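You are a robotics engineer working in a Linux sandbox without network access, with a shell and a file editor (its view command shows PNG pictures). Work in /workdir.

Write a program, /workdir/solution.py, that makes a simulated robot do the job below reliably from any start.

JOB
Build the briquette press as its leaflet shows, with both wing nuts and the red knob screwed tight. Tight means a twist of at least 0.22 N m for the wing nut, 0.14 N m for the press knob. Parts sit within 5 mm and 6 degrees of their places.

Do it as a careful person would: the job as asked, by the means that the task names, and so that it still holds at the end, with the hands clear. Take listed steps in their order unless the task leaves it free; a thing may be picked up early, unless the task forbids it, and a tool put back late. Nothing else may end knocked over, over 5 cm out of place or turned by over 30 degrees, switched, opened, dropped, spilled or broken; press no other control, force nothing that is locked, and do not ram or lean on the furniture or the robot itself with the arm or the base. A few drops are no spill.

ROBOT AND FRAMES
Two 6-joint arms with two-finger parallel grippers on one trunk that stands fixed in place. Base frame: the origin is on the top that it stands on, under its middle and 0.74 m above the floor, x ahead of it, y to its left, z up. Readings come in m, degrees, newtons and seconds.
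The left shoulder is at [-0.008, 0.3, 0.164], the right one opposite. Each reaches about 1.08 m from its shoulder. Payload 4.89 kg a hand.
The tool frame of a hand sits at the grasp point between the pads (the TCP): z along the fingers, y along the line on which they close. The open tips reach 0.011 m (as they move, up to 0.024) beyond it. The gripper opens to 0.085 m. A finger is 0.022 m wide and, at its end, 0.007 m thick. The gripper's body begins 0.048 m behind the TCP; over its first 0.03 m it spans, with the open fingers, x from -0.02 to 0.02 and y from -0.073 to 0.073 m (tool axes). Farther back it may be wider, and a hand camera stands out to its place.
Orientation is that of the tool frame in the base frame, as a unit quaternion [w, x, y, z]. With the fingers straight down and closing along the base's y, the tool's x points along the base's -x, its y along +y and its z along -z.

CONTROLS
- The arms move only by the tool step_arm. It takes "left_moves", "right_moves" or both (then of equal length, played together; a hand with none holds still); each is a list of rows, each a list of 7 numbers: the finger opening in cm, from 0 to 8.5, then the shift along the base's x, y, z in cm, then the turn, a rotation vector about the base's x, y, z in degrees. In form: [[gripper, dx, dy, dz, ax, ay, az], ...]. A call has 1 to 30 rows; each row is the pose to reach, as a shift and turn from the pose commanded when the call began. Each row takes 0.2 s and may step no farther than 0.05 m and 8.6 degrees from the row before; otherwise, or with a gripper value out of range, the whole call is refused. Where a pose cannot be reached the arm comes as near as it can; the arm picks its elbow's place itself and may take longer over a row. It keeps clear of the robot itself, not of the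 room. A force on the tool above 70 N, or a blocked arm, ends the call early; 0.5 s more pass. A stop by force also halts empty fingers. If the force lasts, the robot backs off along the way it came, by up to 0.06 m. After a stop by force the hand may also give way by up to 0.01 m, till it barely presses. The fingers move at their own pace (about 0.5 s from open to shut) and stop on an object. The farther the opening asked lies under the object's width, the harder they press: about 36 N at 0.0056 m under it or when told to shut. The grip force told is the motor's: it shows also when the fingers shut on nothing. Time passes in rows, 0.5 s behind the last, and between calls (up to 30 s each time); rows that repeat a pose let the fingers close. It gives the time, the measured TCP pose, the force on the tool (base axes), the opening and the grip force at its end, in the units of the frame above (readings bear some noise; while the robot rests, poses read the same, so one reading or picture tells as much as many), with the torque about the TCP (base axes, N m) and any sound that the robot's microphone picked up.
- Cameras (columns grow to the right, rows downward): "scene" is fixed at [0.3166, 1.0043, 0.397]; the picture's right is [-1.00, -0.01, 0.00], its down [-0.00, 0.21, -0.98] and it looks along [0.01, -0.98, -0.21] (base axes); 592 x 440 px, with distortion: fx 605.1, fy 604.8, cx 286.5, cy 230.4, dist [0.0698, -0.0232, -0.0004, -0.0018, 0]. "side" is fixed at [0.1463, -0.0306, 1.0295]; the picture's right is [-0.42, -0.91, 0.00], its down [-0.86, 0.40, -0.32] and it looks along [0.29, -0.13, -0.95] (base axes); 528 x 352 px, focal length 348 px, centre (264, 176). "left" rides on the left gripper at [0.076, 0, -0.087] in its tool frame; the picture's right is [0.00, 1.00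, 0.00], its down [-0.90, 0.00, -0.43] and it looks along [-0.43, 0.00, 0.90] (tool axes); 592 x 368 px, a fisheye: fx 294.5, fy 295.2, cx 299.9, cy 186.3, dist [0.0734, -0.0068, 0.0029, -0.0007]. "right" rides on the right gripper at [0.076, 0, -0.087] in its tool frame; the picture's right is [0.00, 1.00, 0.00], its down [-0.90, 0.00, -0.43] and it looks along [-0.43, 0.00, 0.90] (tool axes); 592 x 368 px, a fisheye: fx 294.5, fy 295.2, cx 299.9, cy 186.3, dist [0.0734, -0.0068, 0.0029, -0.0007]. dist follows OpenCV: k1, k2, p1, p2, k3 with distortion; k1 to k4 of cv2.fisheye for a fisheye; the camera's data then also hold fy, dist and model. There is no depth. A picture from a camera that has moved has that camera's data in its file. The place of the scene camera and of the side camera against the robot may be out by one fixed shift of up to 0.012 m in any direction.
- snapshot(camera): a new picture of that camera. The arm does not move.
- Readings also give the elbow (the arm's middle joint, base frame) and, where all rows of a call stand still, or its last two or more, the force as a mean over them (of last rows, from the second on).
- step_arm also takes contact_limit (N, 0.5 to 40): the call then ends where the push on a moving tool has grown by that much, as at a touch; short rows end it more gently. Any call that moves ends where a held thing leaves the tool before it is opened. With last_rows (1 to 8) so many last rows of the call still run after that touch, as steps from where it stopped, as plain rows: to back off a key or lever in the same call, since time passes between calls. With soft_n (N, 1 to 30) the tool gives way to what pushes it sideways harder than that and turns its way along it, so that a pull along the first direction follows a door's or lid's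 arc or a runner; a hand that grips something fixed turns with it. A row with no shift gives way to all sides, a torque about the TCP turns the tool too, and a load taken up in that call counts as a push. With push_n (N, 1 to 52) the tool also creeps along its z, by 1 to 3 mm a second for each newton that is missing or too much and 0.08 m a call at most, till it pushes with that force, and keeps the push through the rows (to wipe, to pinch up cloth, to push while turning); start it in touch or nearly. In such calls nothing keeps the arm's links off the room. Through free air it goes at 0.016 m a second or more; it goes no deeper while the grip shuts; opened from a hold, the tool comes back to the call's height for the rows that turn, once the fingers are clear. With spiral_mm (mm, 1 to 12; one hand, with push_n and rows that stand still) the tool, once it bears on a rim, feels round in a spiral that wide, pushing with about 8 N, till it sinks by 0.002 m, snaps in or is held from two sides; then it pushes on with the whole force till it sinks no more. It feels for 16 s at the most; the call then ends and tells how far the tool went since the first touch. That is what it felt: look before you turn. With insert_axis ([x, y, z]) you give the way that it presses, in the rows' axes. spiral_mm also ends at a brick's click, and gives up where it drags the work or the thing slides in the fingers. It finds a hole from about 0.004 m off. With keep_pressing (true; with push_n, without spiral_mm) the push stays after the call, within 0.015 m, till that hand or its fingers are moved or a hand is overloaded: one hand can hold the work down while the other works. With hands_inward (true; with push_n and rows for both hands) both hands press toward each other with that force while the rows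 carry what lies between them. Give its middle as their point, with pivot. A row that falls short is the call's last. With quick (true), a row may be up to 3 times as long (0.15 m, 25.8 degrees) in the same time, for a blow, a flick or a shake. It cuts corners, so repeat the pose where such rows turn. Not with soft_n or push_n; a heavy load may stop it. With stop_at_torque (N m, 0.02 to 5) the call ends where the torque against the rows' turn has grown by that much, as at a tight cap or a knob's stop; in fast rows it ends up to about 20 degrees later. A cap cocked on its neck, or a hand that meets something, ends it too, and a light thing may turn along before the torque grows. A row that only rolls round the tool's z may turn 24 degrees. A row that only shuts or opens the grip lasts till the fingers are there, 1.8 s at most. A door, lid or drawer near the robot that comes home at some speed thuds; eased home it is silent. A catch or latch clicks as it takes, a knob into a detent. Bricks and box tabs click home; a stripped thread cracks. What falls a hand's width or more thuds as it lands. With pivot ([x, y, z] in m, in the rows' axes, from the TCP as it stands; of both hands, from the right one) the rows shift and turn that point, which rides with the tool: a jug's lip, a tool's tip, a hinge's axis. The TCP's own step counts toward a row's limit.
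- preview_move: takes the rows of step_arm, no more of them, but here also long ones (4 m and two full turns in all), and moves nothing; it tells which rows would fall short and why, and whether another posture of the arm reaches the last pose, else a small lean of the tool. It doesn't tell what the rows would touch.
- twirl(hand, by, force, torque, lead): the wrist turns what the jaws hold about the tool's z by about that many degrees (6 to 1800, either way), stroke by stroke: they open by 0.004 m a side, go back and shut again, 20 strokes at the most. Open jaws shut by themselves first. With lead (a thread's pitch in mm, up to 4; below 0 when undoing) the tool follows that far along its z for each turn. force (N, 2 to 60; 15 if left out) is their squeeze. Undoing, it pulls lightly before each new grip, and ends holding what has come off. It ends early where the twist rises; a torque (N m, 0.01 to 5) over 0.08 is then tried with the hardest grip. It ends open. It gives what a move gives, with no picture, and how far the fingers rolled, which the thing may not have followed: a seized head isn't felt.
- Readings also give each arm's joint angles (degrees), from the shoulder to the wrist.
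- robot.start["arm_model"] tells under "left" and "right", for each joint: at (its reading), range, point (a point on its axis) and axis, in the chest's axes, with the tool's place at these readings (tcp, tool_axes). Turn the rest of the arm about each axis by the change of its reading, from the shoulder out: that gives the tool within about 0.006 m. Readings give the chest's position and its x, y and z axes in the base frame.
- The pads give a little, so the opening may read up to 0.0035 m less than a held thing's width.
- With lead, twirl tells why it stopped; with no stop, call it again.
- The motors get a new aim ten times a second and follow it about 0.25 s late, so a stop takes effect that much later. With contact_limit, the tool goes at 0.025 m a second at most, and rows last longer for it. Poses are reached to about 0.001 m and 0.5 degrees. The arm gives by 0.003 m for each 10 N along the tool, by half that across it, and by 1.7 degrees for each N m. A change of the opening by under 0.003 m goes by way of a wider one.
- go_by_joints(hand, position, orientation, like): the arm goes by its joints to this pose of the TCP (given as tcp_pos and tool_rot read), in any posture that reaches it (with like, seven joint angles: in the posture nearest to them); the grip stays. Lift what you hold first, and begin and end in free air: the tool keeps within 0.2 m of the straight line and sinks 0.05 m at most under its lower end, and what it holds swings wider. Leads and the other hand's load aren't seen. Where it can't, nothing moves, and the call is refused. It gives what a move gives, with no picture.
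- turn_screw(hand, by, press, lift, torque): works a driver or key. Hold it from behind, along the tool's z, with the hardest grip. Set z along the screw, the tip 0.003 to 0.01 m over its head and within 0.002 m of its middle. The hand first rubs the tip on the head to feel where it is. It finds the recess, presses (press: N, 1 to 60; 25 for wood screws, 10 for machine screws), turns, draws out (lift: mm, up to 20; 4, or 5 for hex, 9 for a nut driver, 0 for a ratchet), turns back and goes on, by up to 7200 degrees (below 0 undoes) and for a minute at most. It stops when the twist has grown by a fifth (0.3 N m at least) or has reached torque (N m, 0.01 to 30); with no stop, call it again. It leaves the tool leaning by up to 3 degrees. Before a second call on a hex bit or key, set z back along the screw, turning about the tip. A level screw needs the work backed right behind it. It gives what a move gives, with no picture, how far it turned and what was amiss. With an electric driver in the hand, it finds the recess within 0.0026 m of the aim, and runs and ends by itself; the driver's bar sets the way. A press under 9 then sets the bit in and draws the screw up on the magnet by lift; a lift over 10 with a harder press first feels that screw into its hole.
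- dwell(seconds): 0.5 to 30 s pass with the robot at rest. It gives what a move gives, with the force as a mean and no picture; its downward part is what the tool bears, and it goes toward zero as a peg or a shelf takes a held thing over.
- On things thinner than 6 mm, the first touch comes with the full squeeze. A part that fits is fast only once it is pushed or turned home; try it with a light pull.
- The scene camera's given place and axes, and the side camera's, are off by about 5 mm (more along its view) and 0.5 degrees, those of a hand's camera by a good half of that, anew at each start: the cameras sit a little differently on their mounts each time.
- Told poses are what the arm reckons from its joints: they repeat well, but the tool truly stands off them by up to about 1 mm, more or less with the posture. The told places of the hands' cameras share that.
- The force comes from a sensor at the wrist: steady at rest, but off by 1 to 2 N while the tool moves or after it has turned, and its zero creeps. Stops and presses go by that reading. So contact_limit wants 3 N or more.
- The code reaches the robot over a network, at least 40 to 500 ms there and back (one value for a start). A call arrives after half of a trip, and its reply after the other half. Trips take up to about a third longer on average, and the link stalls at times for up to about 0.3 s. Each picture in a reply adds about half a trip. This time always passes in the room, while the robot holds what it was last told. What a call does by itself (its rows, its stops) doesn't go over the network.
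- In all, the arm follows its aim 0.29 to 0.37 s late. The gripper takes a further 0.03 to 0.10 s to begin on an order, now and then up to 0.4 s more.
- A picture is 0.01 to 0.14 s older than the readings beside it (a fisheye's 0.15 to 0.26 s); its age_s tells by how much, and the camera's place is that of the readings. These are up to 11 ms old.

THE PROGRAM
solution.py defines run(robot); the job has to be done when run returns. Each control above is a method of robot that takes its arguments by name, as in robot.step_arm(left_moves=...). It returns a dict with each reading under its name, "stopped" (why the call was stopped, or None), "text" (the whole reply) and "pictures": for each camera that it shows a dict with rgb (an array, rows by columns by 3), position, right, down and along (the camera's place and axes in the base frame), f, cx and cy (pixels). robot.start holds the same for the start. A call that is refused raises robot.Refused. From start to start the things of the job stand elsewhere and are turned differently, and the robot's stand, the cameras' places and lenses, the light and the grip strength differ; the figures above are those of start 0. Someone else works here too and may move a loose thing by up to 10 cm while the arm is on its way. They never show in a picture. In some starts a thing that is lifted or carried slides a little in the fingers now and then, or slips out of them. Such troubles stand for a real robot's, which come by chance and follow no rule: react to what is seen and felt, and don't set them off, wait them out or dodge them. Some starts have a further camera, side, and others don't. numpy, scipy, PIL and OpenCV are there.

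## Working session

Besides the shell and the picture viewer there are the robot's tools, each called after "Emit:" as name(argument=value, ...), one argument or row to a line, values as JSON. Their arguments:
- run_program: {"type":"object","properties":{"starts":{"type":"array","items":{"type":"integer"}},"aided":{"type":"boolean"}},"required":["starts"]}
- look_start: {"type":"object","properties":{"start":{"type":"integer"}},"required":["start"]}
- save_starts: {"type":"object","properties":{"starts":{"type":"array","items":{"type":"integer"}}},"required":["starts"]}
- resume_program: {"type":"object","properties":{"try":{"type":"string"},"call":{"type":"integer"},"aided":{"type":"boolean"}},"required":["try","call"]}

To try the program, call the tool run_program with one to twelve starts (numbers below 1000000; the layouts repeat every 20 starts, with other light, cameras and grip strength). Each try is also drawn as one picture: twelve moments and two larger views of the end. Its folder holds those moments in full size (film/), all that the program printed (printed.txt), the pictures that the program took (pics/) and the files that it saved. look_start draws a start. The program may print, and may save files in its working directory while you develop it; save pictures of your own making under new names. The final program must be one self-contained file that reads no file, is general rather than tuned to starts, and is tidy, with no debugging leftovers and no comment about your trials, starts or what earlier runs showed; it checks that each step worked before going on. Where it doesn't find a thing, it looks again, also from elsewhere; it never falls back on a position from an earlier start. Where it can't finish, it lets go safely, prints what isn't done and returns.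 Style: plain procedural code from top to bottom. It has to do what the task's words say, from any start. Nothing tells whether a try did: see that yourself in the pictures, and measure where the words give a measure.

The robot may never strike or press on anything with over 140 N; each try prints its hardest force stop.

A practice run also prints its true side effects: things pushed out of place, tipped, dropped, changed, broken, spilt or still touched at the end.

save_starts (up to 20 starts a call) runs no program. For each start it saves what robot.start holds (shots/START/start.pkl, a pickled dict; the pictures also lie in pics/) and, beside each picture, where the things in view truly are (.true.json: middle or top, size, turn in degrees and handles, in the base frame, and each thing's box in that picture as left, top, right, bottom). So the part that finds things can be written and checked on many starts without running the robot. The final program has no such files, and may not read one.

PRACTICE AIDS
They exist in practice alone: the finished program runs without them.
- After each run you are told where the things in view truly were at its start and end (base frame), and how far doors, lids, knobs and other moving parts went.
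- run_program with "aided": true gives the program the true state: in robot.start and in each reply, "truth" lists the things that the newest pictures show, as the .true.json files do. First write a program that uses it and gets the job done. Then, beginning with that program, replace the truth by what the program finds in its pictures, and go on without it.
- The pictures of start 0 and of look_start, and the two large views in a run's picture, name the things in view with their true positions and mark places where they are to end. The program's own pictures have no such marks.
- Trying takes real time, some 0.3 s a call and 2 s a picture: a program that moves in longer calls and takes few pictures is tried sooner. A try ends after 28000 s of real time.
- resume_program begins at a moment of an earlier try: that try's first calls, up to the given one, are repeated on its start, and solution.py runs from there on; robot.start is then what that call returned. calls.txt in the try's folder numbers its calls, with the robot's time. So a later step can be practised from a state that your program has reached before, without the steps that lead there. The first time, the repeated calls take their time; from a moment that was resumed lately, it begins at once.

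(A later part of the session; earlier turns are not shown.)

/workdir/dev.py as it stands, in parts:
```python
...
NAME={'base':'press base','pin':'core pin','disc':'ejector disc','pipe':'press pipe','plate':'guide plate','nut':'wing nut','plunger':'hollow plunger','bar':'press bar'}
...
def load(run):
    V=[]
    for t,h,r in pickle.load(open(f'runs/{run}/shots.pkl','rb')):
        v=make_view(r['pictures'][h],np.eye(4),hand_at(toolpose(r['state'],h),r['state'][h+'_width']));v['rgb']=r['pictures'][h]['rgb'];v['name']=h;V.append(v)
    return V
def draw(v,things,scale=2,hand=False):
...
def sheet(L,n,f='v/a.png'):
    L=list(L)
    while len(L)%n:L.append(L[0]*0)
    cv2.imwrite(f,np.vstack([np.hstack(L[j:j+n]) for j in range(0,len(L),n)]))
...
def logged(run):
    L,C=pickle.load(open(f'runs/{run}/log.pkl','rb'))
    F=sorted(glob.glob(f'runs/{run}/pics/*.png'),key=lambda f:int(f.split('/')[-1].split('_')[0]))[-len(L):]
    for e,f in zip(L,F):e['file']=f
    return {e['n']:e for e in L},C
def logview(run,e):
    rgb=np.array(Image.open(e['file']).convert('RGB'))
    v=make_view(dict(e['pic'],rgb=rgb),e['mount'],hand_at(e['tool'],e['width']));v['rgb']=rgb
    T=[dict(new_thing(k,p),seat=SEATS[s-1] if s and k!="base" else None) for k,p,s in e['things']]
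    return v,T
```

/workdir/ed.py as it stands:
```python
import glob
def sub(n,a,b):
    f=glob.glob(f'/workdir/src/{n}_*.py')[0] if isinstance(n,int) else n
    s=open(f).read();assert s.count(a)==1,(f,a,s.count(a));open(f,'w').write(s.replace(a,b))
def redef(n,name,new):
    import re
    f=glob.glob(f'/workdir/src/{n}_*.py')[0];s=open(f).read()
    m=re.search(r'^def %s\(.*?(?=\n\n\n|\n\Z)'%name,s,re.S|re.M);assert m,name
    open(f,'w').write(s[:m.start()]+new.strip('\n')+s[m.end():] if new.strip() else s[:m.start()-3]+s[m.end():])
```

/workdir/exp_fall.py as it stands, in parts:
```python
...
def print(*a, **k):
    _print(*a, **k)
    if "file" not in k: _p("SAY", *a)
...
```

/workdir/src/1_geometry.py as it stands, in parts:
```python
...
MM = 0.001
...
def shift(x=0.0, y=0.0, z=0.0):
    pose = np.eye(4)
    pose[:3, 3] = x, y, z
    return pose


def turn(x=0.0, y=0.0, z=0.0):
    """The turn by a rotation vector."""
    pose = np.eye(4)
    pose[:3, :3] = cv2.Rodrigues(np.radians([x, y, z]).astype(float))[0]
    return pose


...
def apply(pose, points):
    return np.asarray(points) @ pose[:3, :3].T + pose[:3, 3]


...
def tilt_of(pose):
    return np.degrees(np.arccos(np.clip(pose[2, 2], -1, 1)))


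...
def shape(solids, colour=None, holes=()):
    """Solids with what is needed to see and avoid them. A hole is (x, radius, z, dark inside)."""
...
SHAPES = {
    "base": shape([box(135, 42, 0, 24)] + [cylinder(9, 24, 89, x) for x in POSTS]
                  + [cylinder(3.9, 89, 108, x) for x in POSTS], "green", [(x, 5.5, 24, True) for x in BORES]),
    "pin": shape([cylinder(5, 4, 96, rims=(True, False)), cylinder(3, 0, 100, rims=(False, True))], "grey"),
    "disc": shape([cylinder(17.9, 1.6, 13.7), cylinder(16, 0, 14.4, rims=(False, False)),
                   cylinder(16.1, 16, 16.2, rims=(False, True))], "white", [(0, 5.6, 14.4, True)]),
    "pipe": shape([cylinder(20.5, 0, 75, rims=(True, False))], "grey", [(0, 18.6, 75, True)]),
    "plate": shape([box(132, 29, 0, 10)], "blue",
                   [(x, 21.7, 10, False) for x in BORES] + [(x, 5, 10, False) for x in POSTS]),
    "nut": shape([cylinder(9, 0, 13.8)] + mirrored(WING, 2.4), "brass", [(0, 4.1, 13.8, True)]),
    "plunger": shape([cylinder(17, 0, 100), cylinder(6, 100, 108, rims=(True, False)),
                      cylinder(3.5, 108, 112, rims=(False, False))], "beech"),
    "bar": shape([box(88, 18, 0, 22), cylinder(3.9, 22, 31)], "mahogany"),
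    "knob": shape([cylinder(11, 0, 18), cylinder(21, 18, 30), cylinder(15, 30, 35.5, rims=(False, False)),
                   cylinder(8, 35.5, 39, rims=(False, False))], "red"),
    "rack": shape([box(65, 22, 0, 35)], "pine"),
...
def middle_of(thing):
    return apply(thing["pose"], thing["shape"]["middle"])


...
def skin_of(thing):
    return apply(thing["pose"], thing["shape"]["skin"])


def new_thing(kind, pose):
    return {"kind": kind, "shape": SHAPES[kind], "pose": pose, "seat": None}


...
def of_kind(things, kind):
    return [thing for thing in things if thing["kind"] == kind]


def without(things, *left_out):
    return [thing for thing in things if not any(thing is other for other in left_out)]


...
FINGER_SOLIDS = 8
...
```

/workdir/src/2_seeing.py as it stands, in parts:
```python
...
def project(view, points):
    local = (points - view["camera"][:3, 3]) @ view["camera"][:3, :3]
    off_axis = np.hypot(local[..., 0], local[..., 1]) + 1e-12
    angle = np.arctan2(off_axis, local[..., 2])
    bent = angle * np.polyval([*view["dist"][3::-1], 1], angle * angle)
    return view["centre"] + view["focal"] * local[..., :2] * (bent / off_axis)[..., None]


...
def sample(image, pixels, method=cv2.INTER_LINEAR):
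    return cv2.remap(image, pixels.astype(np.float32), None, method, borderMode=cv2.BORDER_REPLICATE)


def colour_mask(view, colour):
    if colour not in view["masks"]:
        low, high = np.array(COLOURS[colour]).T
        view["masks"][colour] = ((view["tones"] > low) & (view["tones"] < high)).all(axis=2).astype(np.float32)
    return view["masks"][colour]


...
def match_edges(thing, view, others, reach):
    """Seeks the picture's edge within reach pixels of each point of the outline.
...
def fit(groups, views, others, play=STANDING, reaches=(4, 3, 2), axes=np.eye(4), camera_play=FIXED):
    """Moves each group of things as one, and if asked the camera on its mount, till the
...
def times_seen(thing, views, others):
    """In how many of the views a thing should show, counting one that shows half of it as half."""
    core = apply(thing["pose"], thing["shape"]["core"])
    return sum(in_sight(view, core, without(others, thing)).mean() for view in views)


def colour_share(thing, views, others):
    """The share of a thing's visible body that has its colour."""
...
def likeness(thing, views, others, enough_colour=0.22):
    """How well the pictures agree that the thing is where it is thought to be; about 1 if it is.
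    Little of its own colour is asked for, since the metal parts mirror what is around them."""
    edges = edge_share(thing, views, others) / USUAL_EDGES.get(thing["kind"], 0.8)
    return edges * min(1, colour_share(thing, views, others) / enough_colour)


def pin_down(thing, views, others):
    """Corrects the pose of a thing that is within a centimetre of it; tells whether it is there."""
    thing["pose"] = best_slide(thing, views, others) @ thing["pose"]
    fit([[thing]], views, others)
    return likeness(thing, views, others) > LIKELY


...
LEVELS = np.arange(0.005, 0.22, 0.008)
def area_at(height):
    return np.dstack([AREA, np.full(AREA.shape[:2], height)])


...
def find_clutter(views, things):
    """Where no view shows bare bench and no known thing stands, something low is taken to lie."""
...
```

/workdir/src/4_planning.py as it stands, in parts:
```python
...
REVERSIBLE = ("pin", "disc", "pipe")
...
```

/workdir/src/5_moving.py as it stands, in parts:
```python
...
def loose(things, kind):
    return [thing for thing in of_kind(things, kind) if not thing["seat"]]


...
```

Emit:
run_program(
  starts=[40,41,44,47,51,58],
  aided=true,
)

```text
start 40: the program ran to its end; ended at 418 s after 207 calls; force stops 0; side effects: none; picture: runs/020_start40/film.png
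truly, at the start (base frame, m): press base middle [0.405, -0.131, 0.054], turned -90.0 degrees; core pin middle [0.507, 0.168, 0.055], turned -93.0 degrees; ejector disc middle [0.251, 0.037, 0.008], turned -78.0 degrees; press pipe middle [0.328, 0.132, 0.038], turned -63.0 degrees; hollow plunger middle [0.493, -0.259, 0.056], turned -88.0 degrees; core pin middle [0.505, 0.124, 0.055], turned -93.0 degrees; ejector disc middle [0.144, 0.063, 0.008], turned -102.0 degrees; press pipe middle [0.4, 0.058, 0.038], turned -68.0 degrees; hollow plunger middle [0.42, -0.437, 0.056], turned -113.0 degrees; core pin middle [0.502, 0.08, 0.055], turned -93.0 degrees; ejector disc middle [0.329, 0.065, 0.008], turned -103.0 degrees; press pipe middle [0.432, 0.147, 0.038], turned -81.0 degrees; hollow plunger middle [0.493, -0.389, 0.056], turned -72.0 degrees; guide plate middle [0.231, -0.164, 0.017], turned -111.0 degrees; press bar middle [0.524, -0.069, 0.016], turned -100.0 degrees; wing nut middle [0.372, -0.325, 0.013], turned -32.0 degrees
truly, at the end (base frame, m): press base middle [0.405, -0.131, 0.054], turned -90.0 degrees; core pin middle [0.507, 0.168, 0.055], turned -93.0 degrees; ejector disc middle [0.188, 0.048, 0.008], turned -136.0 degrees; press pipe middle [0.404, 0.115, 0.02], turned 26.0 degrees; hollow plunger middle [0.446, -0.227, 0.08], turned -96.0 degrees; core pin middle [0.505, 0.124, 0.055], turned -108.0 degrees; ejector disc middle [0.144, 0.063, 0.008], turned -102.0 degrees; press pipe middle [0.399, 0.043, 0.038], turned -75.0 degrees; hollow plunger middle [0.42, -0.437, 0.056], turned -113.0 degrees; core pin middle [0.514, 0.107, 0.04], turned -18.0 degrees; ejector disc middle [0.316, 0.044, 0.008], turned -133.0 degrees;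 press pipe middle [0.433, 0.147, 0.038], turned -81.0 degrees; hollow plunger middle [0.475, -0.359, 0.017], turned 42.0 degrees; guide plate middle [0.315, -0.133, 0.013], turned -84.0 degrees; press bar middle [0.547, -0.076, 0.015], turned -88.0 degrees; wing nut middle [0.322, -0.338, 0.008], turned -121.0 degrees
Not fitted: pin, pin, pin, disc, disc, disc, pipe, pipe, pipe, plate, nut, nut, plunger, plunger, plunger, bar, knob
t 417.9 calls 207 cpu 73

start 41: the program ran to its end; ended at 615 s after 260 calls; force stops 0; side effects: none; picture: runs/020_start41/film.png
truly, at the start (base frame, m): press base middle [0.386, -0.132, 0.054], turned -97.0 degrees; core pin middle [0.536, 0.096, 0.055], turned -110.0 degrees; ejector disc middle [0.273, 0.066, 0.008], turned -100.0 degrees; press pipe middle [0.332, 0.149, 0.038], turned -79.0 degrees; hollow plunger middle [0.501, -0.257, 0.056], turned -87.0 degrees; core pin middle [0.521, 0.055, 0.055], turned -110.0 degrees; ejector disc middle [0.215, 0.114, 0.008], turned -97.0 degrees; press pipe middle [0.43, 0.081, 0.038], turned -79.0 degrees; hollow plunger middle [0.33, -0.323, 0.056], turned -84.0 degrees; core pin middle [0.506, 0.014, 0.055], turned -110.0 degrees; ejector disc middle [0.34, 0.047, 0.008], turned -101.0 degrees; press pipe middle [0.425, 0.159, 0.038], turned -55.0 degrees; hollow plunger middle [0.408, -0.398, 0.056], turned -81.0 degrees; guide plate middle [0.257, -0.139, 0.017], turned -83.0 degrees; press bar middle [0.52, -0.131, 0.016], turned -95.0 degrees; wing nut middle [0.155, -0.315, 0.013], turned -48.0 degrees
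truly, at the end (base frame, m): press base middle [0.386, -0.132, 0.054], turned -97.0 degrees; core pin middle [0.536, 0.096, 0.055], turned -110.0 degrees; ejector disc middle [0.273, 0.066, 0.008], turned -100.0 degrees; press pipe middle [0.367, 0.018, 0.041], turned -107.0 degrees; hollow plunger middle [0.395, -0.202, 0.041], turned -89.0 degrees; core pin middle [0.472, -0.014, 0.037], turned -39.0 degrees; ejector disc middle [0.215, 0.114, 0.008], turned -97.0 degrees; press pipe middle [0.422, 0.037, 0.038], turned -85.0 degrees; hollow plunger middle [0.293, -0.385, 0.017], turned -30.0 degrees; core pin middle [0.442, -0.063, 0.005], turned -7.0 degrees; ejector disc middle [0.357, -0.05, 0.032], turned -101.0 degrees; press pipe middle [0.425, 0.159, 0.038], turned -55.0 degrees; hollow plunger middle [0.408, -0.398, 0.056], turned -81.0 degrees; guide plate middle [0.387, -0.133, 0.094], turned -97.0 degrees; press bar middle [0.478, -0.131, 0.016], turned -94.0 degrees; wing nut middle [0.197, -0.302, 0.013], turned -32.0 degrees
Not fitted: pin, pin, pin, disc, disc, disc, pipe, pipe, pipe, plate, nut, nut, plunger, plunger, plunger, bar, knob
t 615.3 calls 260 cpu 145

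start 44: the program ran to its end; ended at 514 s after 233 calls; force stops 0; side effects: none; picture: runs/020_start44/film.png
truly, at the start (base frame, m): press base middle [0.385, -0.164, 0.054], turned -101.0 degrees; core pin middle [0.536, 0.173, 0.055], turned -96.0 degrees; ejector disc middle [0.226, 0.053, 0.008], turned -69.0 degrees; press pipe middle [0.353, 0.17, 0.038], turned -81.0 degrees; hollow plunger middle [0.441, -0.358, 0.056], turned -84.0 degrees; core pin middle [0.531, 0.13, 0.055], turned -96.0 degrees; ejector disc middle [0.287, 0.188, 0.008], turned -68.0 degrees; press pipe middle [0.393, 0.064, 0.038], turned -64.0 degrees; hollow plunger middle [0.386, -0.456, 0.056], turned -100.0 degrees; core pin middle [0.526, 0.086, 0.055], turned -96.0 degrees; ejector disc middle [0.317, 0.063, 0.008], turned -72.0 degrees; press pipe middle [0.425, 0.168, 0.038], turned -84.0 degrees; hollow plunger middle [0.453, -0.445, 0.056], turned -113.0 degrees; guide plate middle [0.222, -0.129, 0.017], turned -79.0 degrees; press bar middle [0.505, -0.067, 0.016], turned -92.0 degrees; wing nut middle [0.282, -0.346, 0.013], turned -45.0 degrees
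truly, at the end (base frame, m): press base middle [0.385, -0.164, 0.054], turned -101.0 degrees; core pin middle [0.535, 0.173, 0.055], turned -96.0 degrees; ejector disc middle [0.319, -0.084, 0.008], turned -65.0 degrees; press pipe middle [0.364, 0.048, 0.038], turned -93.0 degrees; hollow plunger middle [0.472, -0.313, 0.017], turned -101.0 degrees; core pin middle [0.531, 0.129, 0.055], turned -100.0 degrees; ejector disc middle [0.287, 0.188, 0.008], turned -68.0 degrees; press pipe middle [0.388, 0.007, 0.038], turned -75.0 degrees; hollow plunger middle [0.386, -0.456, 0.056], turned -100.0 degrees; core pin middle [0.526, 0.086, 0.055], turned -98.0 degrees; ejector disc middle [0.317, 0.063, 0.008], turned -72.0 degrees; press pipe middle [0.425, 0.168, 0.038], turned -84.0 degrees; hollow plunger middle [0.435, -0.375, 0.056], turned -108.0 degrees; guide plate middle [0.293, -0.144, 0.019], turned -91.0 degrees; press bar middle [0.54, -0.09, 0.015], turned -91.0 degrees; wing nut middle [0.331, -0.304, 0.013], turned -36.0 degrees
the fingers did not close on it
Not fitted: pin, pin, pin, disc, disc, disc, pipe, pipe, pipe, plate, nut, nut, plunger, plunger, plunger, bar, knob
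t 514.0 calls 233 cpu 67

start 47: the program ran to its end; ended at 472 s after 218 calls; force stops 0; side effects: none; picture: runs/020_start47/film.png
truly, at the start (base frame, m): press base middle [0.372, -0.109, 0.054], turned -90.0 degrees; core pin middle [0.532, 0.155, 0.055], turned -99.0 degrees; ejector disc middle [0.169, -0.063, 0.008], turned -127.0 degrees; press pipe middle [0.324, 0.138, 0.038], turned -114.0 degrees; hollow plunger middle [0.482, -0.3, 0.056], turned -81.0 degrees; core pin middle [0.525, 0.112, 0.055], turned -99.0 degrees; ejector disc middle [0.129, 0.079, 0.008], turned -106.0 degrees; press pipe middle [0.413, 0.089, 0.038], turned -85.0 degrees; hollow plunger middle [0.504, -0.448, 0.056], turned -60.0 degrees; core pin middle [0.517, 0.068, 0.055], turned -99.0 degrees; ejector disc middle [0.277, 0.023, 0.008], turned -113.0 degrees; press pipe middle [0.43, 0.155, 0.038], turned -89.0 degrees; hollow plunger middle [0.394, -0.443, 0.056], turned -114.0 degrees; guide plate middle [0.257, -0.155, 0.017], turned -92.0 degrees; press bar middle [0.515, -0.089, 0.016], turned -80.0 degrees; wing nut middle [0.154, -0.28, 0.013], turned -63.0 degrees
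truly, at the end (base frame, m): press base middle [0.372, -0.109, 0.054], turned -90.0 degrees; core pin middle [0.534, 0.16, 0.055], turned -103.0 degrees; ejector disc middle [0.169, -0.063, 0.008], turned -127.0 degrees; press pipe middle [0.338, 0.113, 0.021], turned -176.0 degrees; hollow plunger middle [0.476, -0.259, 0.017], turned -90.0 degrees; core pin middle [0.433, 0.086, 0.005], turned 166.0 degrees; ejector disc middle [0.129, 0.079, 0.008], turned -106.0 degrees; press pipe middle [0.483, 0.019, 0.021], turned -79.0 degrees; hollow plunger middle [0.504, -0.448, 0.056], turned -60.0 degrees; core pin middle [0.503, -0.08, 0.019], turned 158.0 degrees; ejector disc middle [0.298, -0.073, 0.015], turned -92.0 degrees; press pipe middle [0.43, 0.155, 0.038], turned -89.0 degrees; hollow plunger middle [0.457, -0.305, 0.017], turned -98.0 degrees; guide plate middle [0.297, -0.137, 0.014], turned -91.0 degrees; press bar middle [0.463, -0.099, 0.016], turned -80.0 degrees; wing nut middle [0.333, -0.17, 0.03], turned -122.0 degrees
the fingers did not close on it
Not fitted: pin, pin, pin, disc, disc, disc, pipe, pipe, pipe, plate, nut, nut, plunger, plunger, plunger, bar, knob
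t 471.7 calls 218 cpu 67

start 51: the program ran to its end; ended at 432 s after 216 calls; force stops 0; side effects: none; picture: runs/020_start51/film.png
truly, at the start (base frame, m): press base middle [0.358, -0.143, 0.054], turned -89.0 degrees; core pin middle [0.526, 0.154, 0.055], turned -112.0 degrees; ejector disc middle [0.158, -0.043, 0.008], turned -108.0 degrees; press pipe middle [0.326, 0.119, 0.038], turned -78.0 degrees; hollow plunger middle [0.482, -0.296, 0.056], turned -71.0 degrees; core pin middle [0.51, 0.114, 0.055], turned -112.0 degrees; ejector disc middle [0.232, 0.008, 0.008], turned -78.0 degrees; press pipe middle [0.394, 0.039, 0.038], turned -74.0 degrees; hollow plunger middle [0.379, -0.44, 0.056], turned -65.0 degrees; core pin middle [0.493, 0.073, 0.055], turned -112.0 degrees; ejector disc middle [0.408, 0.102, 0.008], turned -106.0 degrees; press pipe middle [0.39, 0.171, 0.038], turned -97.0 degrees; hollow plunger middle [0.509, -0.399, 0.056], turned -119.0 degrees; guide plate middle [0.256, -0.169, 0.017], turned -91.0 degrees; press bar middle [0.495, -0.14, 0.016], turned -73.0 degrees; wing nut middle [0.171, -0.309, 0.013], turned -37.0 degrees
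truly, at the end (base frame, m): press base middle [0.358, -0.143, 0.054], turned -89.0 degrees; core pin middle [0.526, 0.154, 0.055], turned -112.0 degrees; ejector disc middle [0.158, -0.043, 0.008], turned -108.0 degrees; press pipe middle [0.258, 0.1, 0.038], turned -74.0 degrees; hollow plunger middle [0.458, -0.267, 0.017], turned 86.0 degrees; core pin middle [0.419, -0.029, 0.019], turned -22.0 degrees; ejector disc middle [0.293, -0.095, 0.008], turned -160.0 degrees; press pipe middle [0.391, 0.016, 0.038], turned -80.0 degrees; hollow plunger middle [0.374, -0.381, 0.056], turned -42.0 degrees; core pin middle [0.43, 0.007, 0.005], turned 144.0 degrees; ejector disc middle [0.408, 0.102, 0.008], turned -106.0 degrees; press pipe middle [0.39, 0.171, 0.038], turned -97.0 degrees; hollow plunger middle [0.509, -0.399, 0.056], turned -119.0 degrees; guide plate middle [0.296, -0.158, 0.024], turned -90.0 degrees; press bar middle [0.436, -0.136, 0.016], turned -83.0 degrees; wing nut middle [0.169, -0.244, 0.008], turned -124.0 degrees
a part is not where it was seen before
Not fitted: pin, pin, pin, disc, disc, disc, pipe, pipe, pipe, plate, nut, nut, plunger, plunger, plunger, bar, knob
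t 431.6 calls 216 cpu 62

start 58: the program ran to its end; ended at 380 s after 201 calls; force stops 0; side effects: none; picture: runs/020_start58/film.png
truly, at the start (base frame, m): press base middle [0.377, -0.155, 0.054], turned -95.0 degrees; core pin middle [0.512, 0.089, 0.055], turned -98.0 degrees; ejector disc middle [0.156, -0.032, 0.008], turned -91.0 degrees; press pipe middle [0.333, 0.12, 0.038], turned -89.0 degrees; hollow plunger middle [0.422, -0.338, 0.056], turned -104.0 degrees; core pin middle [0.506, 0.045, 0.055], turned -98.0 degrees; ejector disc middle [0.24, 0.043, 0.008], turned -56.0 degrees; press pipe middle [0.413, 0.058, 0.038], turned -100.0 degrees; hollow plunger middle [0.35, -0.455, 0.056], turned -82.0 degrees; core pin middle [0.5, 0.002, 0.055], turned -98.0 degrees; ejector disc middle [0.323, 0.036, 0.008], turned -71.0 degrees; press pipe middle [0.446, 0.162, 0.038], turned -57.0 degrees; hollow plunger middle [0.49, -0.292, 0.056], turned -59.0 degrees; guide plate middle [0.237, -0.143, 0.017], turned -89.0 degrees; press bar middle [0.5, -0.155, 0.016], turned -104.0 degrees; wing nut middle [0.249, -0.321, 0.013], turned -97.0 degrees
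truly, at the end (base frame, m): press base middle [0.377, -0.155, 0.054], turned -95.0 degrees; core pin middle [0.512, 0.089, 0.055], turned -98.0 degrees; ejector disc middle [0.156, -0.032, 0.008], turned -91.0 degrees; press pipe middle [0.349, 0.022, 0.038], turned -100.0 degrees; hollow plunger middle [0.421, -0.344, 0.056], turned -119.0 degrees; core pin middle [0.506, 0.045, 0.055], turned -97.0 degrees; ejector disc middle [0.24, 0.043, 0.008], turned -56.0 degrees; press pipe middle [0.406, 0.009, 0.038], turned -107.0 degrees; hollow plunger middle [0.35, -0.455, 0.056], turned -82.0 degrees; core pin middle [0.442, -0.071, 0.005], turned 170.0 degrees; ejector disc middle [0.344, -0.077, 0.032], turned -71.0 degrees; press pipe middle [0.446, 0.162, 0.038], turned -57.0 degrees; hollow plunger middle [0.39, -0.318, 0.017], turned -70.0 degrees; guide plate middle [0.294, -0.152, 0.012], turned -90.0 degrees; press bar middle [0.472, -0.154, 0.016], turned -86.0 degrees; wing nut middle [0.196, -0.331, 0.008], turned -6.0 degrees
Not fitted: pin, pin, pin, disc, disc, disc, pipe, pipe, pipe, plate, nut, nut, plunger, plunger, plunger, bar, knob
t 379.6 calls 201 cpu 52
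```

```bash
cd /workdir && cat > t_fall.py <<'E'
# collects drop cases: (run, kind, look numbers of the search, things before, things after)
from dev import *
import re
def cases(runs):
    for run in runs:
        L,C=logged(run);txt=open(f'runs/{run}/log.txt').read().split('\n');ev=[(int(re.match(r'\[(\d+)',l)[1]),l) for l in txt if l.startswith('[')]
        for i,(n,l) in enumerate(ev):
            if 'INJECT' in l:
                kind=l.split()[3];nxt=next((m for m,x in ev[i+1:] if 'PICK' in x),10**6)
                ns=[m for m in L if n<m<=nxt];prev=max(m for m in L if m<=n)
                yield run,kind,l,ns,L,prev
if __name__=='__main__':
    for run,kind,l,ns,L,prev in sorted(cases([r.split('/')[1] for r in sorted(glob.glob(f'runs/{sys.argv[1]}*'))]),key=lambda c:c[1]):
        old=[p for k,p,s in L[prev]['things'] if k==kind];T=[new_thing(k,p) for k,p,s in L[ns[-1]]['things'] if k==kind]
        new=[t for t in T if min(norm((t['pose']-p)[:3,3]) for p in old)>.006]
        o=[]
        tr=[x for m in ns for x in L[m]['truth'] if x['name']==NAME.get(kind)]
        for t in new:
            x=min(tr,key=lambda x:norm(x['centre']-middle_of(t)),default=None)
            o.append(f"{(middle_of(t)*1000).round()} tilt {tilt_of(t['pose']):.0f}"+(f" | true tilt {x['tilt']} off {norm(x['centre']-middle_of(t))*1000:.0f}" if x and norm(x['centre']-middle_of(t))<.03 else ''))
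        print(run[9:],kind,ns[0],len(ns),'z',l.split()[-1][:-1],'MISSING' if len(T)<len(old) else '',*o)
E
python t_fall.py 020
```

```text
40 bar 80 3 z 170.5  [544. -77.  23.] tilt 19 | true tilt 149 off 9
41 bar 113 3 z 125.8  [ 479. -132.   16.] tilt 0 | true tilt 0 off 1
44 bar 106 3 z 195.1  [542. -91.  24.] tilt 96 | true tilt 149 off 9
51 bar 93 3 z 157.5  [ 438. -135.   16.] tilt 0 | true tilt 0 off 2
58 bar 74 3 z 140.4  [ 472. -154.   16.] tilt 0 | true tilt 0 off 1
40 disc 127 3 z   [271.   2.   8.] tilt 0 | true tilt 0 off 2
41 disc 160 3 z 119.9  [358. -50.  30.] tilt 6 | true tilt 0 off 2
44 disc 153 3 z 75.2  [319. -85.   8.] tilt 0 | true tilt 0 off 1
47 disc 138 3 z 97.5  [303. -69.   8.] tilt 0 | true tilt 127 off 10
51 disc 140 3 z 74.6  [ 289. -103.    8.] tilt 0 | true tilt 90 off 11
58 disc 121 3 z   [346. -76.  31.] tilt 6 | true tilt 0 off 2
40 knob 43 3 z 135.2  [ 414. -356.    7.] tilt 3
41 knob 43 3 z 180.1  [ 536. -335.   20.] tilt 0
47 knob 43 3 z   [ 339. -283.   20.] tilt 0
51 knob 43 3 z 135.2  [ 420. -299.   20.] tilt 0
58 knob 43 3 z 195.1  [ 230. -379.   11.] tilt 3
40 nut 64 3 z 58.2  [ 253. -337.   13.] tilt 0
41 nut 78 3 z   [ 198. -303.   13.] tilt 0 | true tilt 0 off 2
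41 nut 97 3 z 149.7  [ 389. -287.    9.] tilt 120
44 nut 70 3 z 150.1  [ 330. -305.   13.] tilt 0 | true tilt 0 off 1
44 nut 91 3 z 43.3  [ 251. -284.    9.] tilt 120
47 nut 58 3 z 59.9  [ 342. -401.   13.] tilt 0
47 nut 76 3 z 59.8  [ 230. -184.   13.] tilt 0 | true tilt 0 off 22
51 nut 58 3 z 59.6  [ 278. -310.    9.] tilt 120
51 nut 78 3 z 59.9  [ 161. -252.   13.] tilt 0 | true tilt 117 off 13
58 nut 58 3 z 89.9  [ 337. -308.   13.] tilt 0
40 pin 96 3 z   [497.  62.  55.] tilt 0
40 pin 112 3 z   [ 163. -258.    5.] tilt 90
41 pin 129 3 z   [440. -65.   5.] tilt 90 | true tilt 90 off 3
41 pin 145 3 z   [471. 273.   5.] tilt 90
44 pin 122 3 z  
44 pin 138 3 z  
47 pin 107 3 z   [503. -83.   5.] tilt 90 | true tilt 72 off 14
47 pin 123 3 z   [504. -86.   5.] tilt 90 | true tilt 72 off 15 [480.  70.   5.] tilt 90 | true tilt 90 off 3
51 pin 109 3 z   [432.   6.   5.] tilt 90 | true tilt 90 off 3
51 pin 125 3 z   [418. -30.   5.] tilt 90 | true tilt 73 off 14
58 pin 90 3 z   [446. -73.   5.] tilt 87 | true tilt 90 off 5
58 pin 106 3 z  
40 pipe 142 3 z 150.1  [398.  40.  38.] tilt 0 | true tilt 0 off 2
40 pipe 157 3 z 134.8 
41 pipe 175 3 z 105.3  [423.  37.  38.] tilt 0 | true tilt 0 off 1
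41 pipe 190 3 z   [453. 262.  42.] tilt 90
44 pipe 168 3 z 82.8  [387.   6.  38.] tilt 0 | true tilt 0 off 2
44 pipe 183 3 z 105.3  [363.  47.  38.] tilt 0 | true tilt 0 off 2
47 pipe 153 3 z 150.2  [484.  18.  21.] tilt 90 | true tilt 90 off 1
47 pipe 168 3 z 150.1  [339. 113.  21.] tilt 90 | true tilt 90 off 1
51 pipe 155 3 z 105.2  [393.  17.  38.] tilt 0 | true tilt 0 off 2
58 pipe 136 3 z 127.6  [407.   9.  38.] tilt 0 | true tilt 0 off 1
58 pipe 151 3 z 80.1  [350.  23.  38.] tilt 0 | true tilt 0 off 2
40 plate 202 3 z   [ 313. -134.   12.] tilt 8 | true tilt 17 off 2
41 plate 235 13 z  MISSING
44 plate 228 3 z 127.3  [ 291. -144.   17.] tilt 0 | true tilt 5 off 3
47 plate 213 3 z 132.  [ 298. -137.   13.] tilt 5 | true tilt 15 off 2
51 plate 211 3 z 146.9  [ 297. -158.   22.] tilt 12 | true tilt 14 off 2
58 plate 196 3 z 112.1  [ 295. -151.   10.] tilt 6 | true tilt 14 off 3
40 plunger 172 3 z 165.3  [ 444. -227.   80.] tilt 0 | true tilt 0 off 2
40 plunger 187 3 z 135.7 
41 plunger 205 3 z 135.2  [ 294. -386.   17.] tilt 90 | true tilt 90 off 2
41 plunger 220 3 z 84.9  [ 395. -203.   41.] tilt 90 | true tilt 89 off 1
44 plunger 198 3 z 149.8  [ 470. -313.   17.] tilt 90 | true tilt 90 off 2
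44 plunger 213 3 z 52.7  [ 434. -375.   56.] tilt 0 | true tilt 0 off 1
47 plunger 183 3 z 85.1  [ 477. -260.   17.] tilt 90 | true tilt 90 off 1
47 plunger 198 3 z 138.9 
51 plunger 181 3 z 164.9 
51 plunger 196 3 z 30.2  [ 375. -381.   56.] tilt 0 | true tilt 0 off 1
58 plunger 166 3 z 165.2  [ 419. -332.   56.] tilt 0 | true tilt 0 off 1
58 plunger 181 3 z 84.8  [ 422. -344.   56.] tilt 0 | true tilt 0 off 1 [ 391. -318.   17.] tilt 90 | true tilt 90 off 1
```

```bash
cd /workdir && cat > t_fallpic.py <<'E'
from t_fall import *
def cutout(v,T,p,half=40,s=3):
    im=draw(v,T,s)[::-1,::-1];x,y=project(v,np.array([p]))[0];im=cv2.copyMakeBorder(im,*[3000]*4,0)
    x,y=int(np.clip(x,-500,1000)*s)+3000,int(np.clip(y,-500,800)*s)+3000;return im[y-half*s:y+half*s,x-half*s:x+half*s][::-1,::-1].copy()
if __name__=='__main__':
  O=[]
  for run,kind,l,ns,L,prev in cases([r.split('/')[1] for r in sorted(glob.glob(f'runs/{sys.argv[1]}*'))]):
    if kind!=sys.argv[2]:continue
    old=[p for k,p,s in L[prev]['things'] if k==kind];T=[new_thing(k,p) for k,p,s in L[ns[-1]]['things'] if k==kind]
    new=[t for t in T if min(norm((t['pose']-p)[:3,3]) for p in old)>.006]
    for n in ns[:3]:
        v,_=logview(run,L[n]);im=cutout(v,new if n==ns[2] else [],middle_of(new[0]),35);cv2.putText(im,f'{run[9:]} {n}',(3,12),0,.4,(0,255,255));O.append(im)
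  sheet(O,6)
E
python t_fallpic.py 020 knob; cp v/a.png v/b.png; python t_fallpic.py 020 nut
```

```text
(no output)
```

View /workdir/v/b.png

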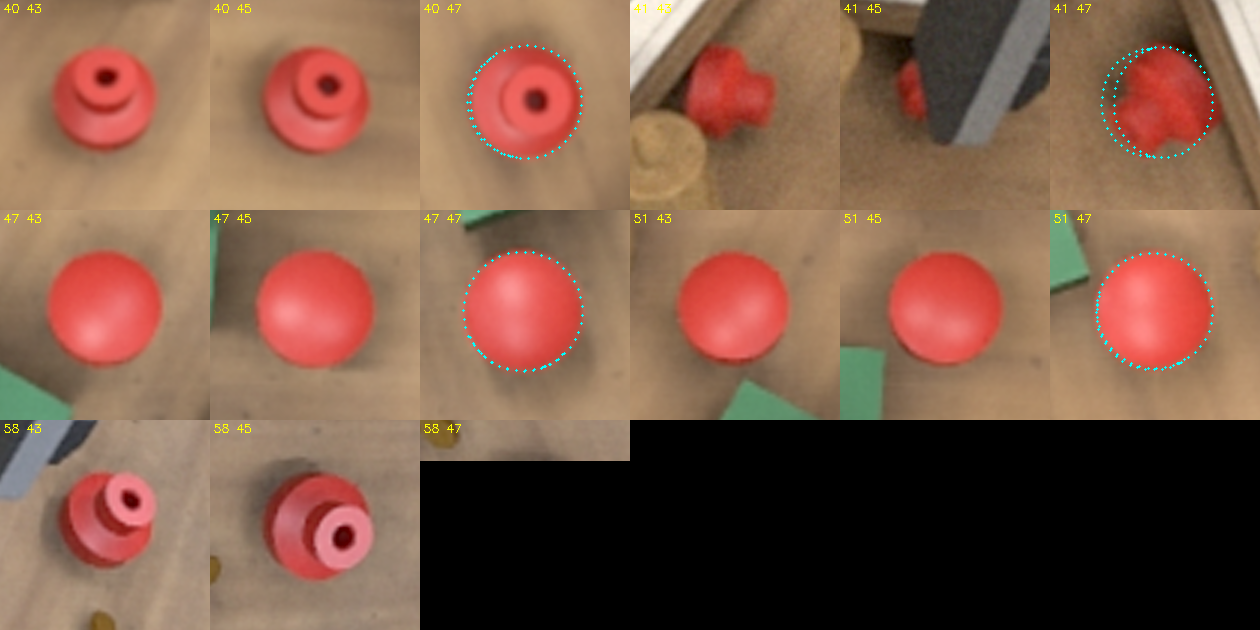

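View /workdir/v/a.png

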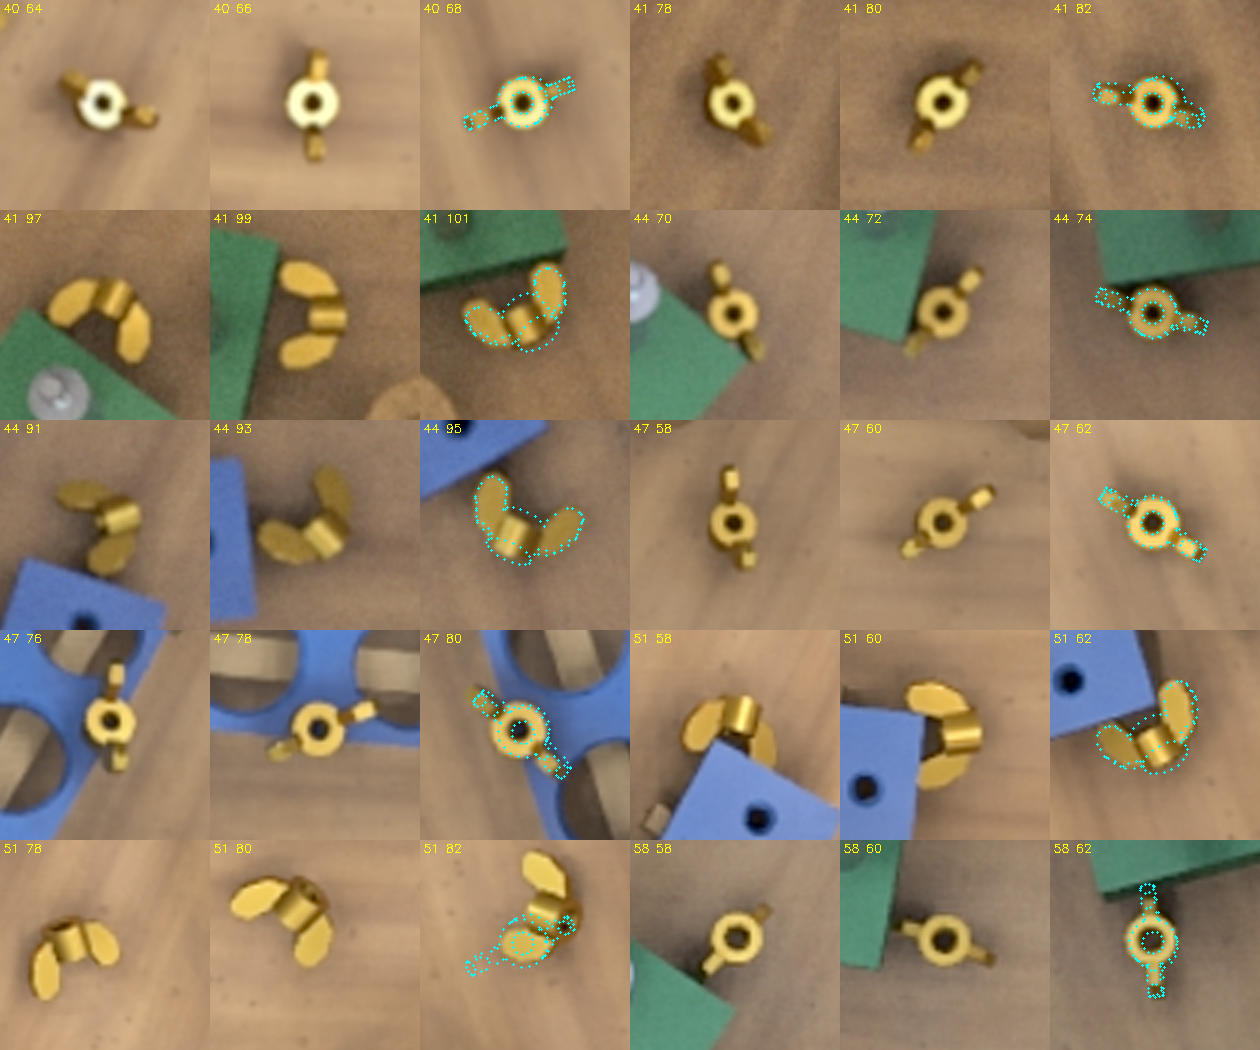

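```bash
cd /workdir && cp -r src src_v019 && sed -n 48,58p src/2_seeing.py && python - <<'E'
from ed import *
sub(1,'''"white", [(0, 5.6, 14.4, True)]),''','''"white", [(0, 5.6, z, True) for z in (0, 14.4)]),''')
sub(1,'''"grey", [(0, 18.6, 75, True)]),''','''"grey", [(0, 18.6, z, True) for z in (0, 75)]),''')
sub(1,'''"brass", [(0, 4.1, 13.8, True)]),''','''"brass", [(0, 4.1, z, True) for z in (0, 13.8)]),''')
sub(1,'''rims=(False, False))], "beech"),''','''rims=(False, False))], "beech", [(0, 5.6, 0, True)]),''')
sub(1,'''rims=(False, False))], "red"),''','''rims=(False, False))], "red", [(0, 4.1, 0, True)]),''')
E
cat > src/8_new.py <<'E'


def silhouette(view, things):
    """The pixels that these things cover."""
    covered = np.zeros(view["tones"].shape[:2], np.float32)
    for thing in things:
        for solid in thing["shape"]["solids"][:FINGER_SOLIDS]:
            pixels = project(view, apply(thing["pose"], solid["skin"]))
            cv2.fillConvexPoly(covered, cv2.convexHull(pixels.round().astype(np.int32)), 1)
    return covered


def stray_colour(view, colour, things):
    """A picture that is high in small patches of a colour that no known thing accounts for."""
    known = silhouette(view, [thing for thing in things if thing["shape"].get("colour") == colour])
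    stray = colour_mask(view, colour) * view["open"] * (1 - cv2.dilate(known, np.ones((5, 5), np.uint8)))
    stray = cv2.GaussianBlur(stray - 0.3 * colour_mask(view, "bench"), (0, 0), 1.5) - cv2.GaussianBlur(stray, (0, 0), 40)
    stray[[0, -1]] = stray[:, [0, -1]] = 0
    return stray


def tumbled_poses(kind, views, things):
    """Poses, at any height and slant, in which a part fills stray patches of its colour."""
    form, chance = SHAPES[kind], np.random.default_rng(0)
    strays = [stray_colour(view, form["colour"], things) for view in views]
    body = form["core"][chance.choice(len(form["core"]), 60)] - form["middle"]

    def support(points):
        return sum(sample(stray, project(view, points)) for view, stray in zip(views, strays))

    spots = np.vstack([area_at(level)[::2, ::2] for level in LEVELS])
    weights = np.maximum(support(spots).ravel(), 0) ** 3 + 1e-9
    spots = spots.reshape(-1, 3)
    for clutter in of_kind(things, "clutter"):
        weights[cKDTree(skin_of(clutter)[:, :2]).query(spots[:, :2], distance_upper_bound=0.01)[0] < 0.01] *= 0.05
    for shelf in of_kind(things, "shelf"):
        weights[spots[:, 0] > shelf["pose"][0, 3]] *= 0.05
    middles = spots[chance.choice(len(spots), 1500, p=weights / weights.sum())]
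    turns = Rotation.from_quat(chance.normal(size=(len(middles), 4))).as_matrix()
    scores = np.full(len(middles), -np.inf)
    for size, kept in ((1, 500), (0.5, 150), (0.2, 40)):
        for _ in range(25):
            steps = size * chance.normal(size=(2, len(middles), 3)) * chance.random((2, len(middles), 1))
            turned, moved = Rotation.from_rotvec(0.7 * steps[0]).as_matrix() @ turns, middles + form["reach"] / 3 * steps[1]
            points = body @ turned.transpose(0, 2, 1)
            moved[:, 2] = np.maximum(moved[:, 2], 1.5 * MM - points[..., 2].min(axis=1))
            tried = support(points + moved[:, None]).mean(axis=1)
            better = tried > scores
            turns[better], middles[better], scores[better] = turned[better], moved[better], tried[better]
        order = np.argsort(-scores)
        cells = np.c_[middles / 0.02, 2.5 * turns[:, :, 2], 2.5 * turns[:, :, 0] * (not form["round"])].round()
        best = order[np.sort(np.unique(cells[order], axis=0, return_index=True)[1])[:kept]]
        turns, middles, scores = turns[best], middles[best], scores[best]
    return [shift(*middle) @ turn(*Rotation.from_matrix(axes).as_rotvec(degrees=True)) @ shift(*-form["middle"])
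            for middle, axes in zip(middles, turns)]


def evidence(thing, views, others):
    """How much of a thing's outline lies closely on edges, less how much does not."""
    total = 0
    for view in views:
        points, offsets, contrast, _ = match_edges(thing, view, others, 3)
        if len(points):
            _, cells, crowds = np.unique(project(view, points) // 4, axis=0, return_inverse=True, return_counts=True)
            total += (np.clip(contrast / 0.06, 0, 1) * np.exp(-offsets ** 2) - 0.35) @ (1 / crowds[cells.ravel()])
    return total * min(1, colour_share(thing, views, others) / 0.5)


TUMBLED = np.array([0.005, 0.005, 0.005, 10, 10, 10])
E
cat > t_tumble.py <<'E'
from t_fall import *
from t_fallpic import cutout
import os
def setup(run,kind,ns,L,prev):
    V=[logview(run,L[n])[0] for n in ns[:3]];T=logview(run,L[ns[0]])[1]
    f=f'v/clut{run}.pkl'
    if not os.path.exists(f):
        first=sorted(L);T0=logview(run,L[first[15]])[1];m=L[first[15]]['mount']
        pickle.dump(find_clutter([logview(run,dict(L[n],mount=m))[0] for n in first[5:15]],T0),open(f,'wb'))
    T.append(pickle.load(open(f,'rb')));return V,T
def true_of(kind,ns,L,T):
    later=[m for m in sorted(L) if m>=ns[0]]
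    for m in later[:4]:
        c=[x for x in L[m]['truth'] if x['name']==NAME.get(kind) and min([norm(x['centre']-middle_of(t)) for t in of_kind(T,kind)]+[1])>.006]
        if c:return c
    return []
if __name__=='__main__':
  O=[]
  for run,kind,l,ns,L,prev in cases([r.split('/')[1] for r in sorted(glob.glob(f'runs/{sys.argv[1]}*'))]):
    if kind not in sys.argv[2:]:continue
    V,T=setup(run,kind,ns,L,prev);t0=time.process_time()
    for p in loose(T,kind):
        if times_seen(p,V,T)>.8 and not pin_down(p,V,T):T=without(T,p)
    tr=true_of(kind,ns,L,T)
    G=[new_thing(kind,p) for p in tumbled_poses(kind,V,T)];t1=time.process_time()
    for g in G: fit([[g]],V,T,TUMBLED,(8,6,4,3,2));g['e']=evidence(g,V,T)
    k=np.argsort([-g['e'] for g in G]);g=G[k[0]];x=min(tr,key=lambda x:norm(x['centre']-middle_of(g)),default=None)
    same=[i for i in k if norm(middle_of(G[i])-middle_of(g))<.005 and abs(G[i]['pose'][:3,2]@g['pose'][:3,2])>.98 and (kind in REVERSIBLE+('plate',) or G[i]['pose'][:3,2]@g['pose'][:3,2]>0)];o=next((G[i] for i in k if i not in same),g)
    print(run[9:],kind,ns[0],'cpu %.0f+%.0f'%(t1-t0,time.process_time()-t1),'rank',min(same),len(same),(middle_of(g)*1000).round(),'tilt %.0f e %.0f lk %.2f'%(tilt_of(g['pose']),g['e'],likeness(g,V,T)),'next %.0f/%.0f'%(o['e'],tilt_of(o['pose'])),x and f"| {x['tilt']} off {norm(x['centre']-middle_of(g))*1000:.0f}",flush=True)
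    for v in V[::2]:
        im=cv2.resize(cutout(v,[g],middle_of(g),int(SHAPES[kind]['reach']*1000+12)),(210,210),interpolation=cv2.INTER_AREA);cv2.putText(im,f'{run[9:]} {ns[0]}',(3,12),0,.4,(0,255,255));O.append(im)
  sheet(O,6,f'v/t_{sys.argv[2]}.png')
E
export OMP_NUM_THREADS=1 OPENBLAS_NUM_THREADS=1; python t_tumble.py 020 knob nut bar disc > v/o1.txt 2>&1 & python t_tumble.py 020 pin plate  > v/o2.txt 2>&1; wait; sort -k2,2 -s v/o1.txt v/o2.txt
```

```text
    view["open"] = cv2.erode(beside_fingers, np.ones((21, 21), np.uint8))
    return view


def project(view, points):
    local = (points - view["camera"][:3, 3]) @ view["camera"][:3, :3]
    off_axis = np.hypot(local[..., 0], local[..., 1]) + 1e-12
    angle = np.arctan2(off_axis, local[..., 2])
    bent = angle * np.polyval([*view["dist"][3::-1], 1], angle * angle)
    return view["centre"] + view["focal"] * local[..., :2] * (bent / off_axis)[..., None]

40 bar 80 cpu 1+2 rank 27 1 [545. -77.  14.] tilt 147 e 150 lk 1.15 next 89/38 | 149 off 2
41 bar 113 cpu 1+2 rank 4 1 [ 483. -124.    5.] tilt 167 e 106 lk 0.93 next 106/13 | 0 off 14
44 bar 106 cpu 1+2 rank 14 1 [534. -95.  39.] tilt 94 e 64 lk 0.89 next 35/135 | 149 off 25
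51 bar 93 cpu 1+3 rank 8 1 [ 436. -127.   19.] tilt 5 e 135 lk 0.80 next 90/13 | 0 off 10
58 bar 74 cpu 1+2 rank 1 1 [ 476. -153.   16.] tilt 44 e 84 lk 0.68 next 60/106 | 0 off 5
40 disc 127 cpu 1+2 rank 36 1 [270.   3.   9.] tilt 8 e 37 lk 1.24 next 18/33 | 0 off 2
41 disc 160 cpu 1+2 rank 23 1 [357. -51.  33.] tilt 7 e 38 lk 1.24 next 20/131 | 0 off 1
44 disc 153 cpu 1+2 rank 15 4 [319. -84.  10.] tilt 9 e 37 lk 1.24 next 24/23 | 0 off 3
47 disc 138 cpu 1+3 rank 9 7 [303. -69.  19.] tilt 52 e 71 lk 0.97 next 24/123 | 127 off 2
51 disc 140 cpu 1+2 rank 0 9 [ 294. -104.   20.] tilt 85 e 18 lk 0.73 next 12/87 | 90 off 2
58 disc 121 cpu 1+2 rank 35 1 [345. -77.  34.] tilt 7 e 41 lk 1.24 next 18/49 | 0 off 2
40 knob 43 cpu 1+2 rank 21 1 [ 413. -358.   13.] tilt 145 e 35 lk 0.76 next 29/150 None
41 knob 43 cpu 1+2 rank 6 5 [ 541. -337.   21.] tilt 90 e 35 lk 0.72 next 13/61 None
47 knob 43 cpu 1+2 rank 7 2 [ 338. -284.   23.] tilt 33 e 33 lk 1.14 next 31/40 None
51 knob 43 cpu 1+3 rank 2 2 [ 418. -298.   25.] tilt 29 e 36 lk 1.06 next 31/32 None
58 knob 43 cpu 1+1 rank 29 2 [ 230. -381.   16.] tilt 177 e 33 lk 1.06 next 21/59 None
40 nut 64 cpu 1+2 rank 1 4 [ 253. -337.   12.] tilt 4 e 43 lk 1.14 next 25/24 None
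41 nut 78 cpu 1+3 rank 31 1 [ 199. -303.   13.] tilt 18 e 25 lk 0.90 next 18/32 | 0 off 2
41 nut 97 cpu 2+2 rank 0 18 [ 387. -287.   10.] tilt 92 e 40 lk 1.12 next 33/81 None
44 nut 70 cpu 1+2 rank 28 2 [ 330. -305.   13.] tilt 11 e 30 lk 1.06 next 22/36 | 0 off 1
44 nut 91 cpu 1+2 rank 2 10 [ 251. -284.    8.] tilt 94 e 40 lk 1.15 next 15/92 None
47 nut 58 cpu 1+2 rank 32 1 [ 342. -401.   13.] tilt 14 e 38 lk 1.13 next 33/15 None
47 nut 76 cpu 1+3 rank 3 5 [ 232. -187.   26.] tilt 95 e 20 lk 0.84 next 20/98 | 0 off 11
51 nut 58 cpu 1+2 rank 30 4 [ 278. -310.    9.] tilt 88 e 36 lk 1.10 next 20/74 None
51 nut 78 cpu 1+2 rank 17 4 [ 170. -244.    7.] tilt 114 e 43 lk 1.13 next 24/129 | 117 off 1
58 nut 58 cpu 1+2 rank 35 2 [ 337. -309.   15.] tilt 179 e 27 lk 1.29 next 21/28 None
40 pin 96 cpu 1+1 rank 31 1 [340.  54.  69.] tilt 26 e 5 lk 0.52 next 5/173 | 90 off 184
40 pin 112 cpu 1+2 rank 18 3 [509. 108.  40.] tilt 90 e 23 lk 0.81 next 11/11 | 90 off 5
41 pin 129 cpu 1+2 rank 36 2 [439. -65.   7.] tilt 91 e 38 lk 1.27 next 7/161 | 90 off 5
41 pin 145 cpu 1+1 rank 6 2 [355.  30.  58.] tilt 14 e 6 lk 0.40 next 5/149 | 99 off 126
44 pin 122 cpu 1+2 rank 37 1 [470. 214.  31.] tilt 122 e 13 lk 0.82 next 8/13 | 0 off 141
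44 pin 138 cpu 1+2 rank 39 1 [470. 218.  28.] tilt 109 e 12 lk 0.71 next 6/161 | 0 off 111
47 pin 107 cpu 1+2 rank 26 3 [462. -89.  47.] tilt 17 e 6 lk 0.40 next 5/34 | 72 off 50
47 pin 123 cpu 1+2 rank 35 1 [545.  45.  96.] tilt 157 e 7 lk 0.91 next 6/26 | 90 off 117
51 pin 109 cpu 1+2 rank 39 1 [427.   7.   8.] tilt 76 e 7 lk 0.92 next 7/11 | 90 off 4
51 pin 125 cpu 1+2 rank 12 3 [416. -28.  21.] tilt 103 e 14 lk 1.00 next 12/65 | 73 off 4
58 pin 90 cpu 1+2 rank 4 1 [387. -44.  89.] tilt 15 e 8 lk 0.67 next 7/103 | 90 off 104
58 pin 106 cpu 1+2 rank 8 1 [385. -42.  75.] tilt 172 e 6 lk 0.68 next 6/12 | 0 off 150
40 plate 202 cpu 1+3 rank 6 1 [ 315. -133.   21.] tilt 8 e 113 lk 1.10 next 108/168 | 17 off 8
41 plate 235 cpu 1+4 rank 0 4 [ 388. -133.   92.] tilt 8 e 278 lk 1.22 next 117/4 | 0 off 2
44 plate 228 cpu 1+3 rank 0 3 [ 291. -144.   19.] tilt 3 e 362 lk 1.23 next 111/178 | 5 off 2
47 plate 213 cpu 1+4 rank 2 1 [ 299. -134.   24.] tilt 14 e 100 lk 1.03 next 46/130 | 15 off 11
51 plate 211 cpu 1+4 rank 3 1 [ 297. -158.   20.] tilt 9 e 176 lk 1.18 next 159/167 | 14 off 4
58 plate 196 cpu 1+3 rank 0 1 [ 296. -150.   10.] tilt 168 e 128 lk 1.18 next 70/153 | 14 off 3
```

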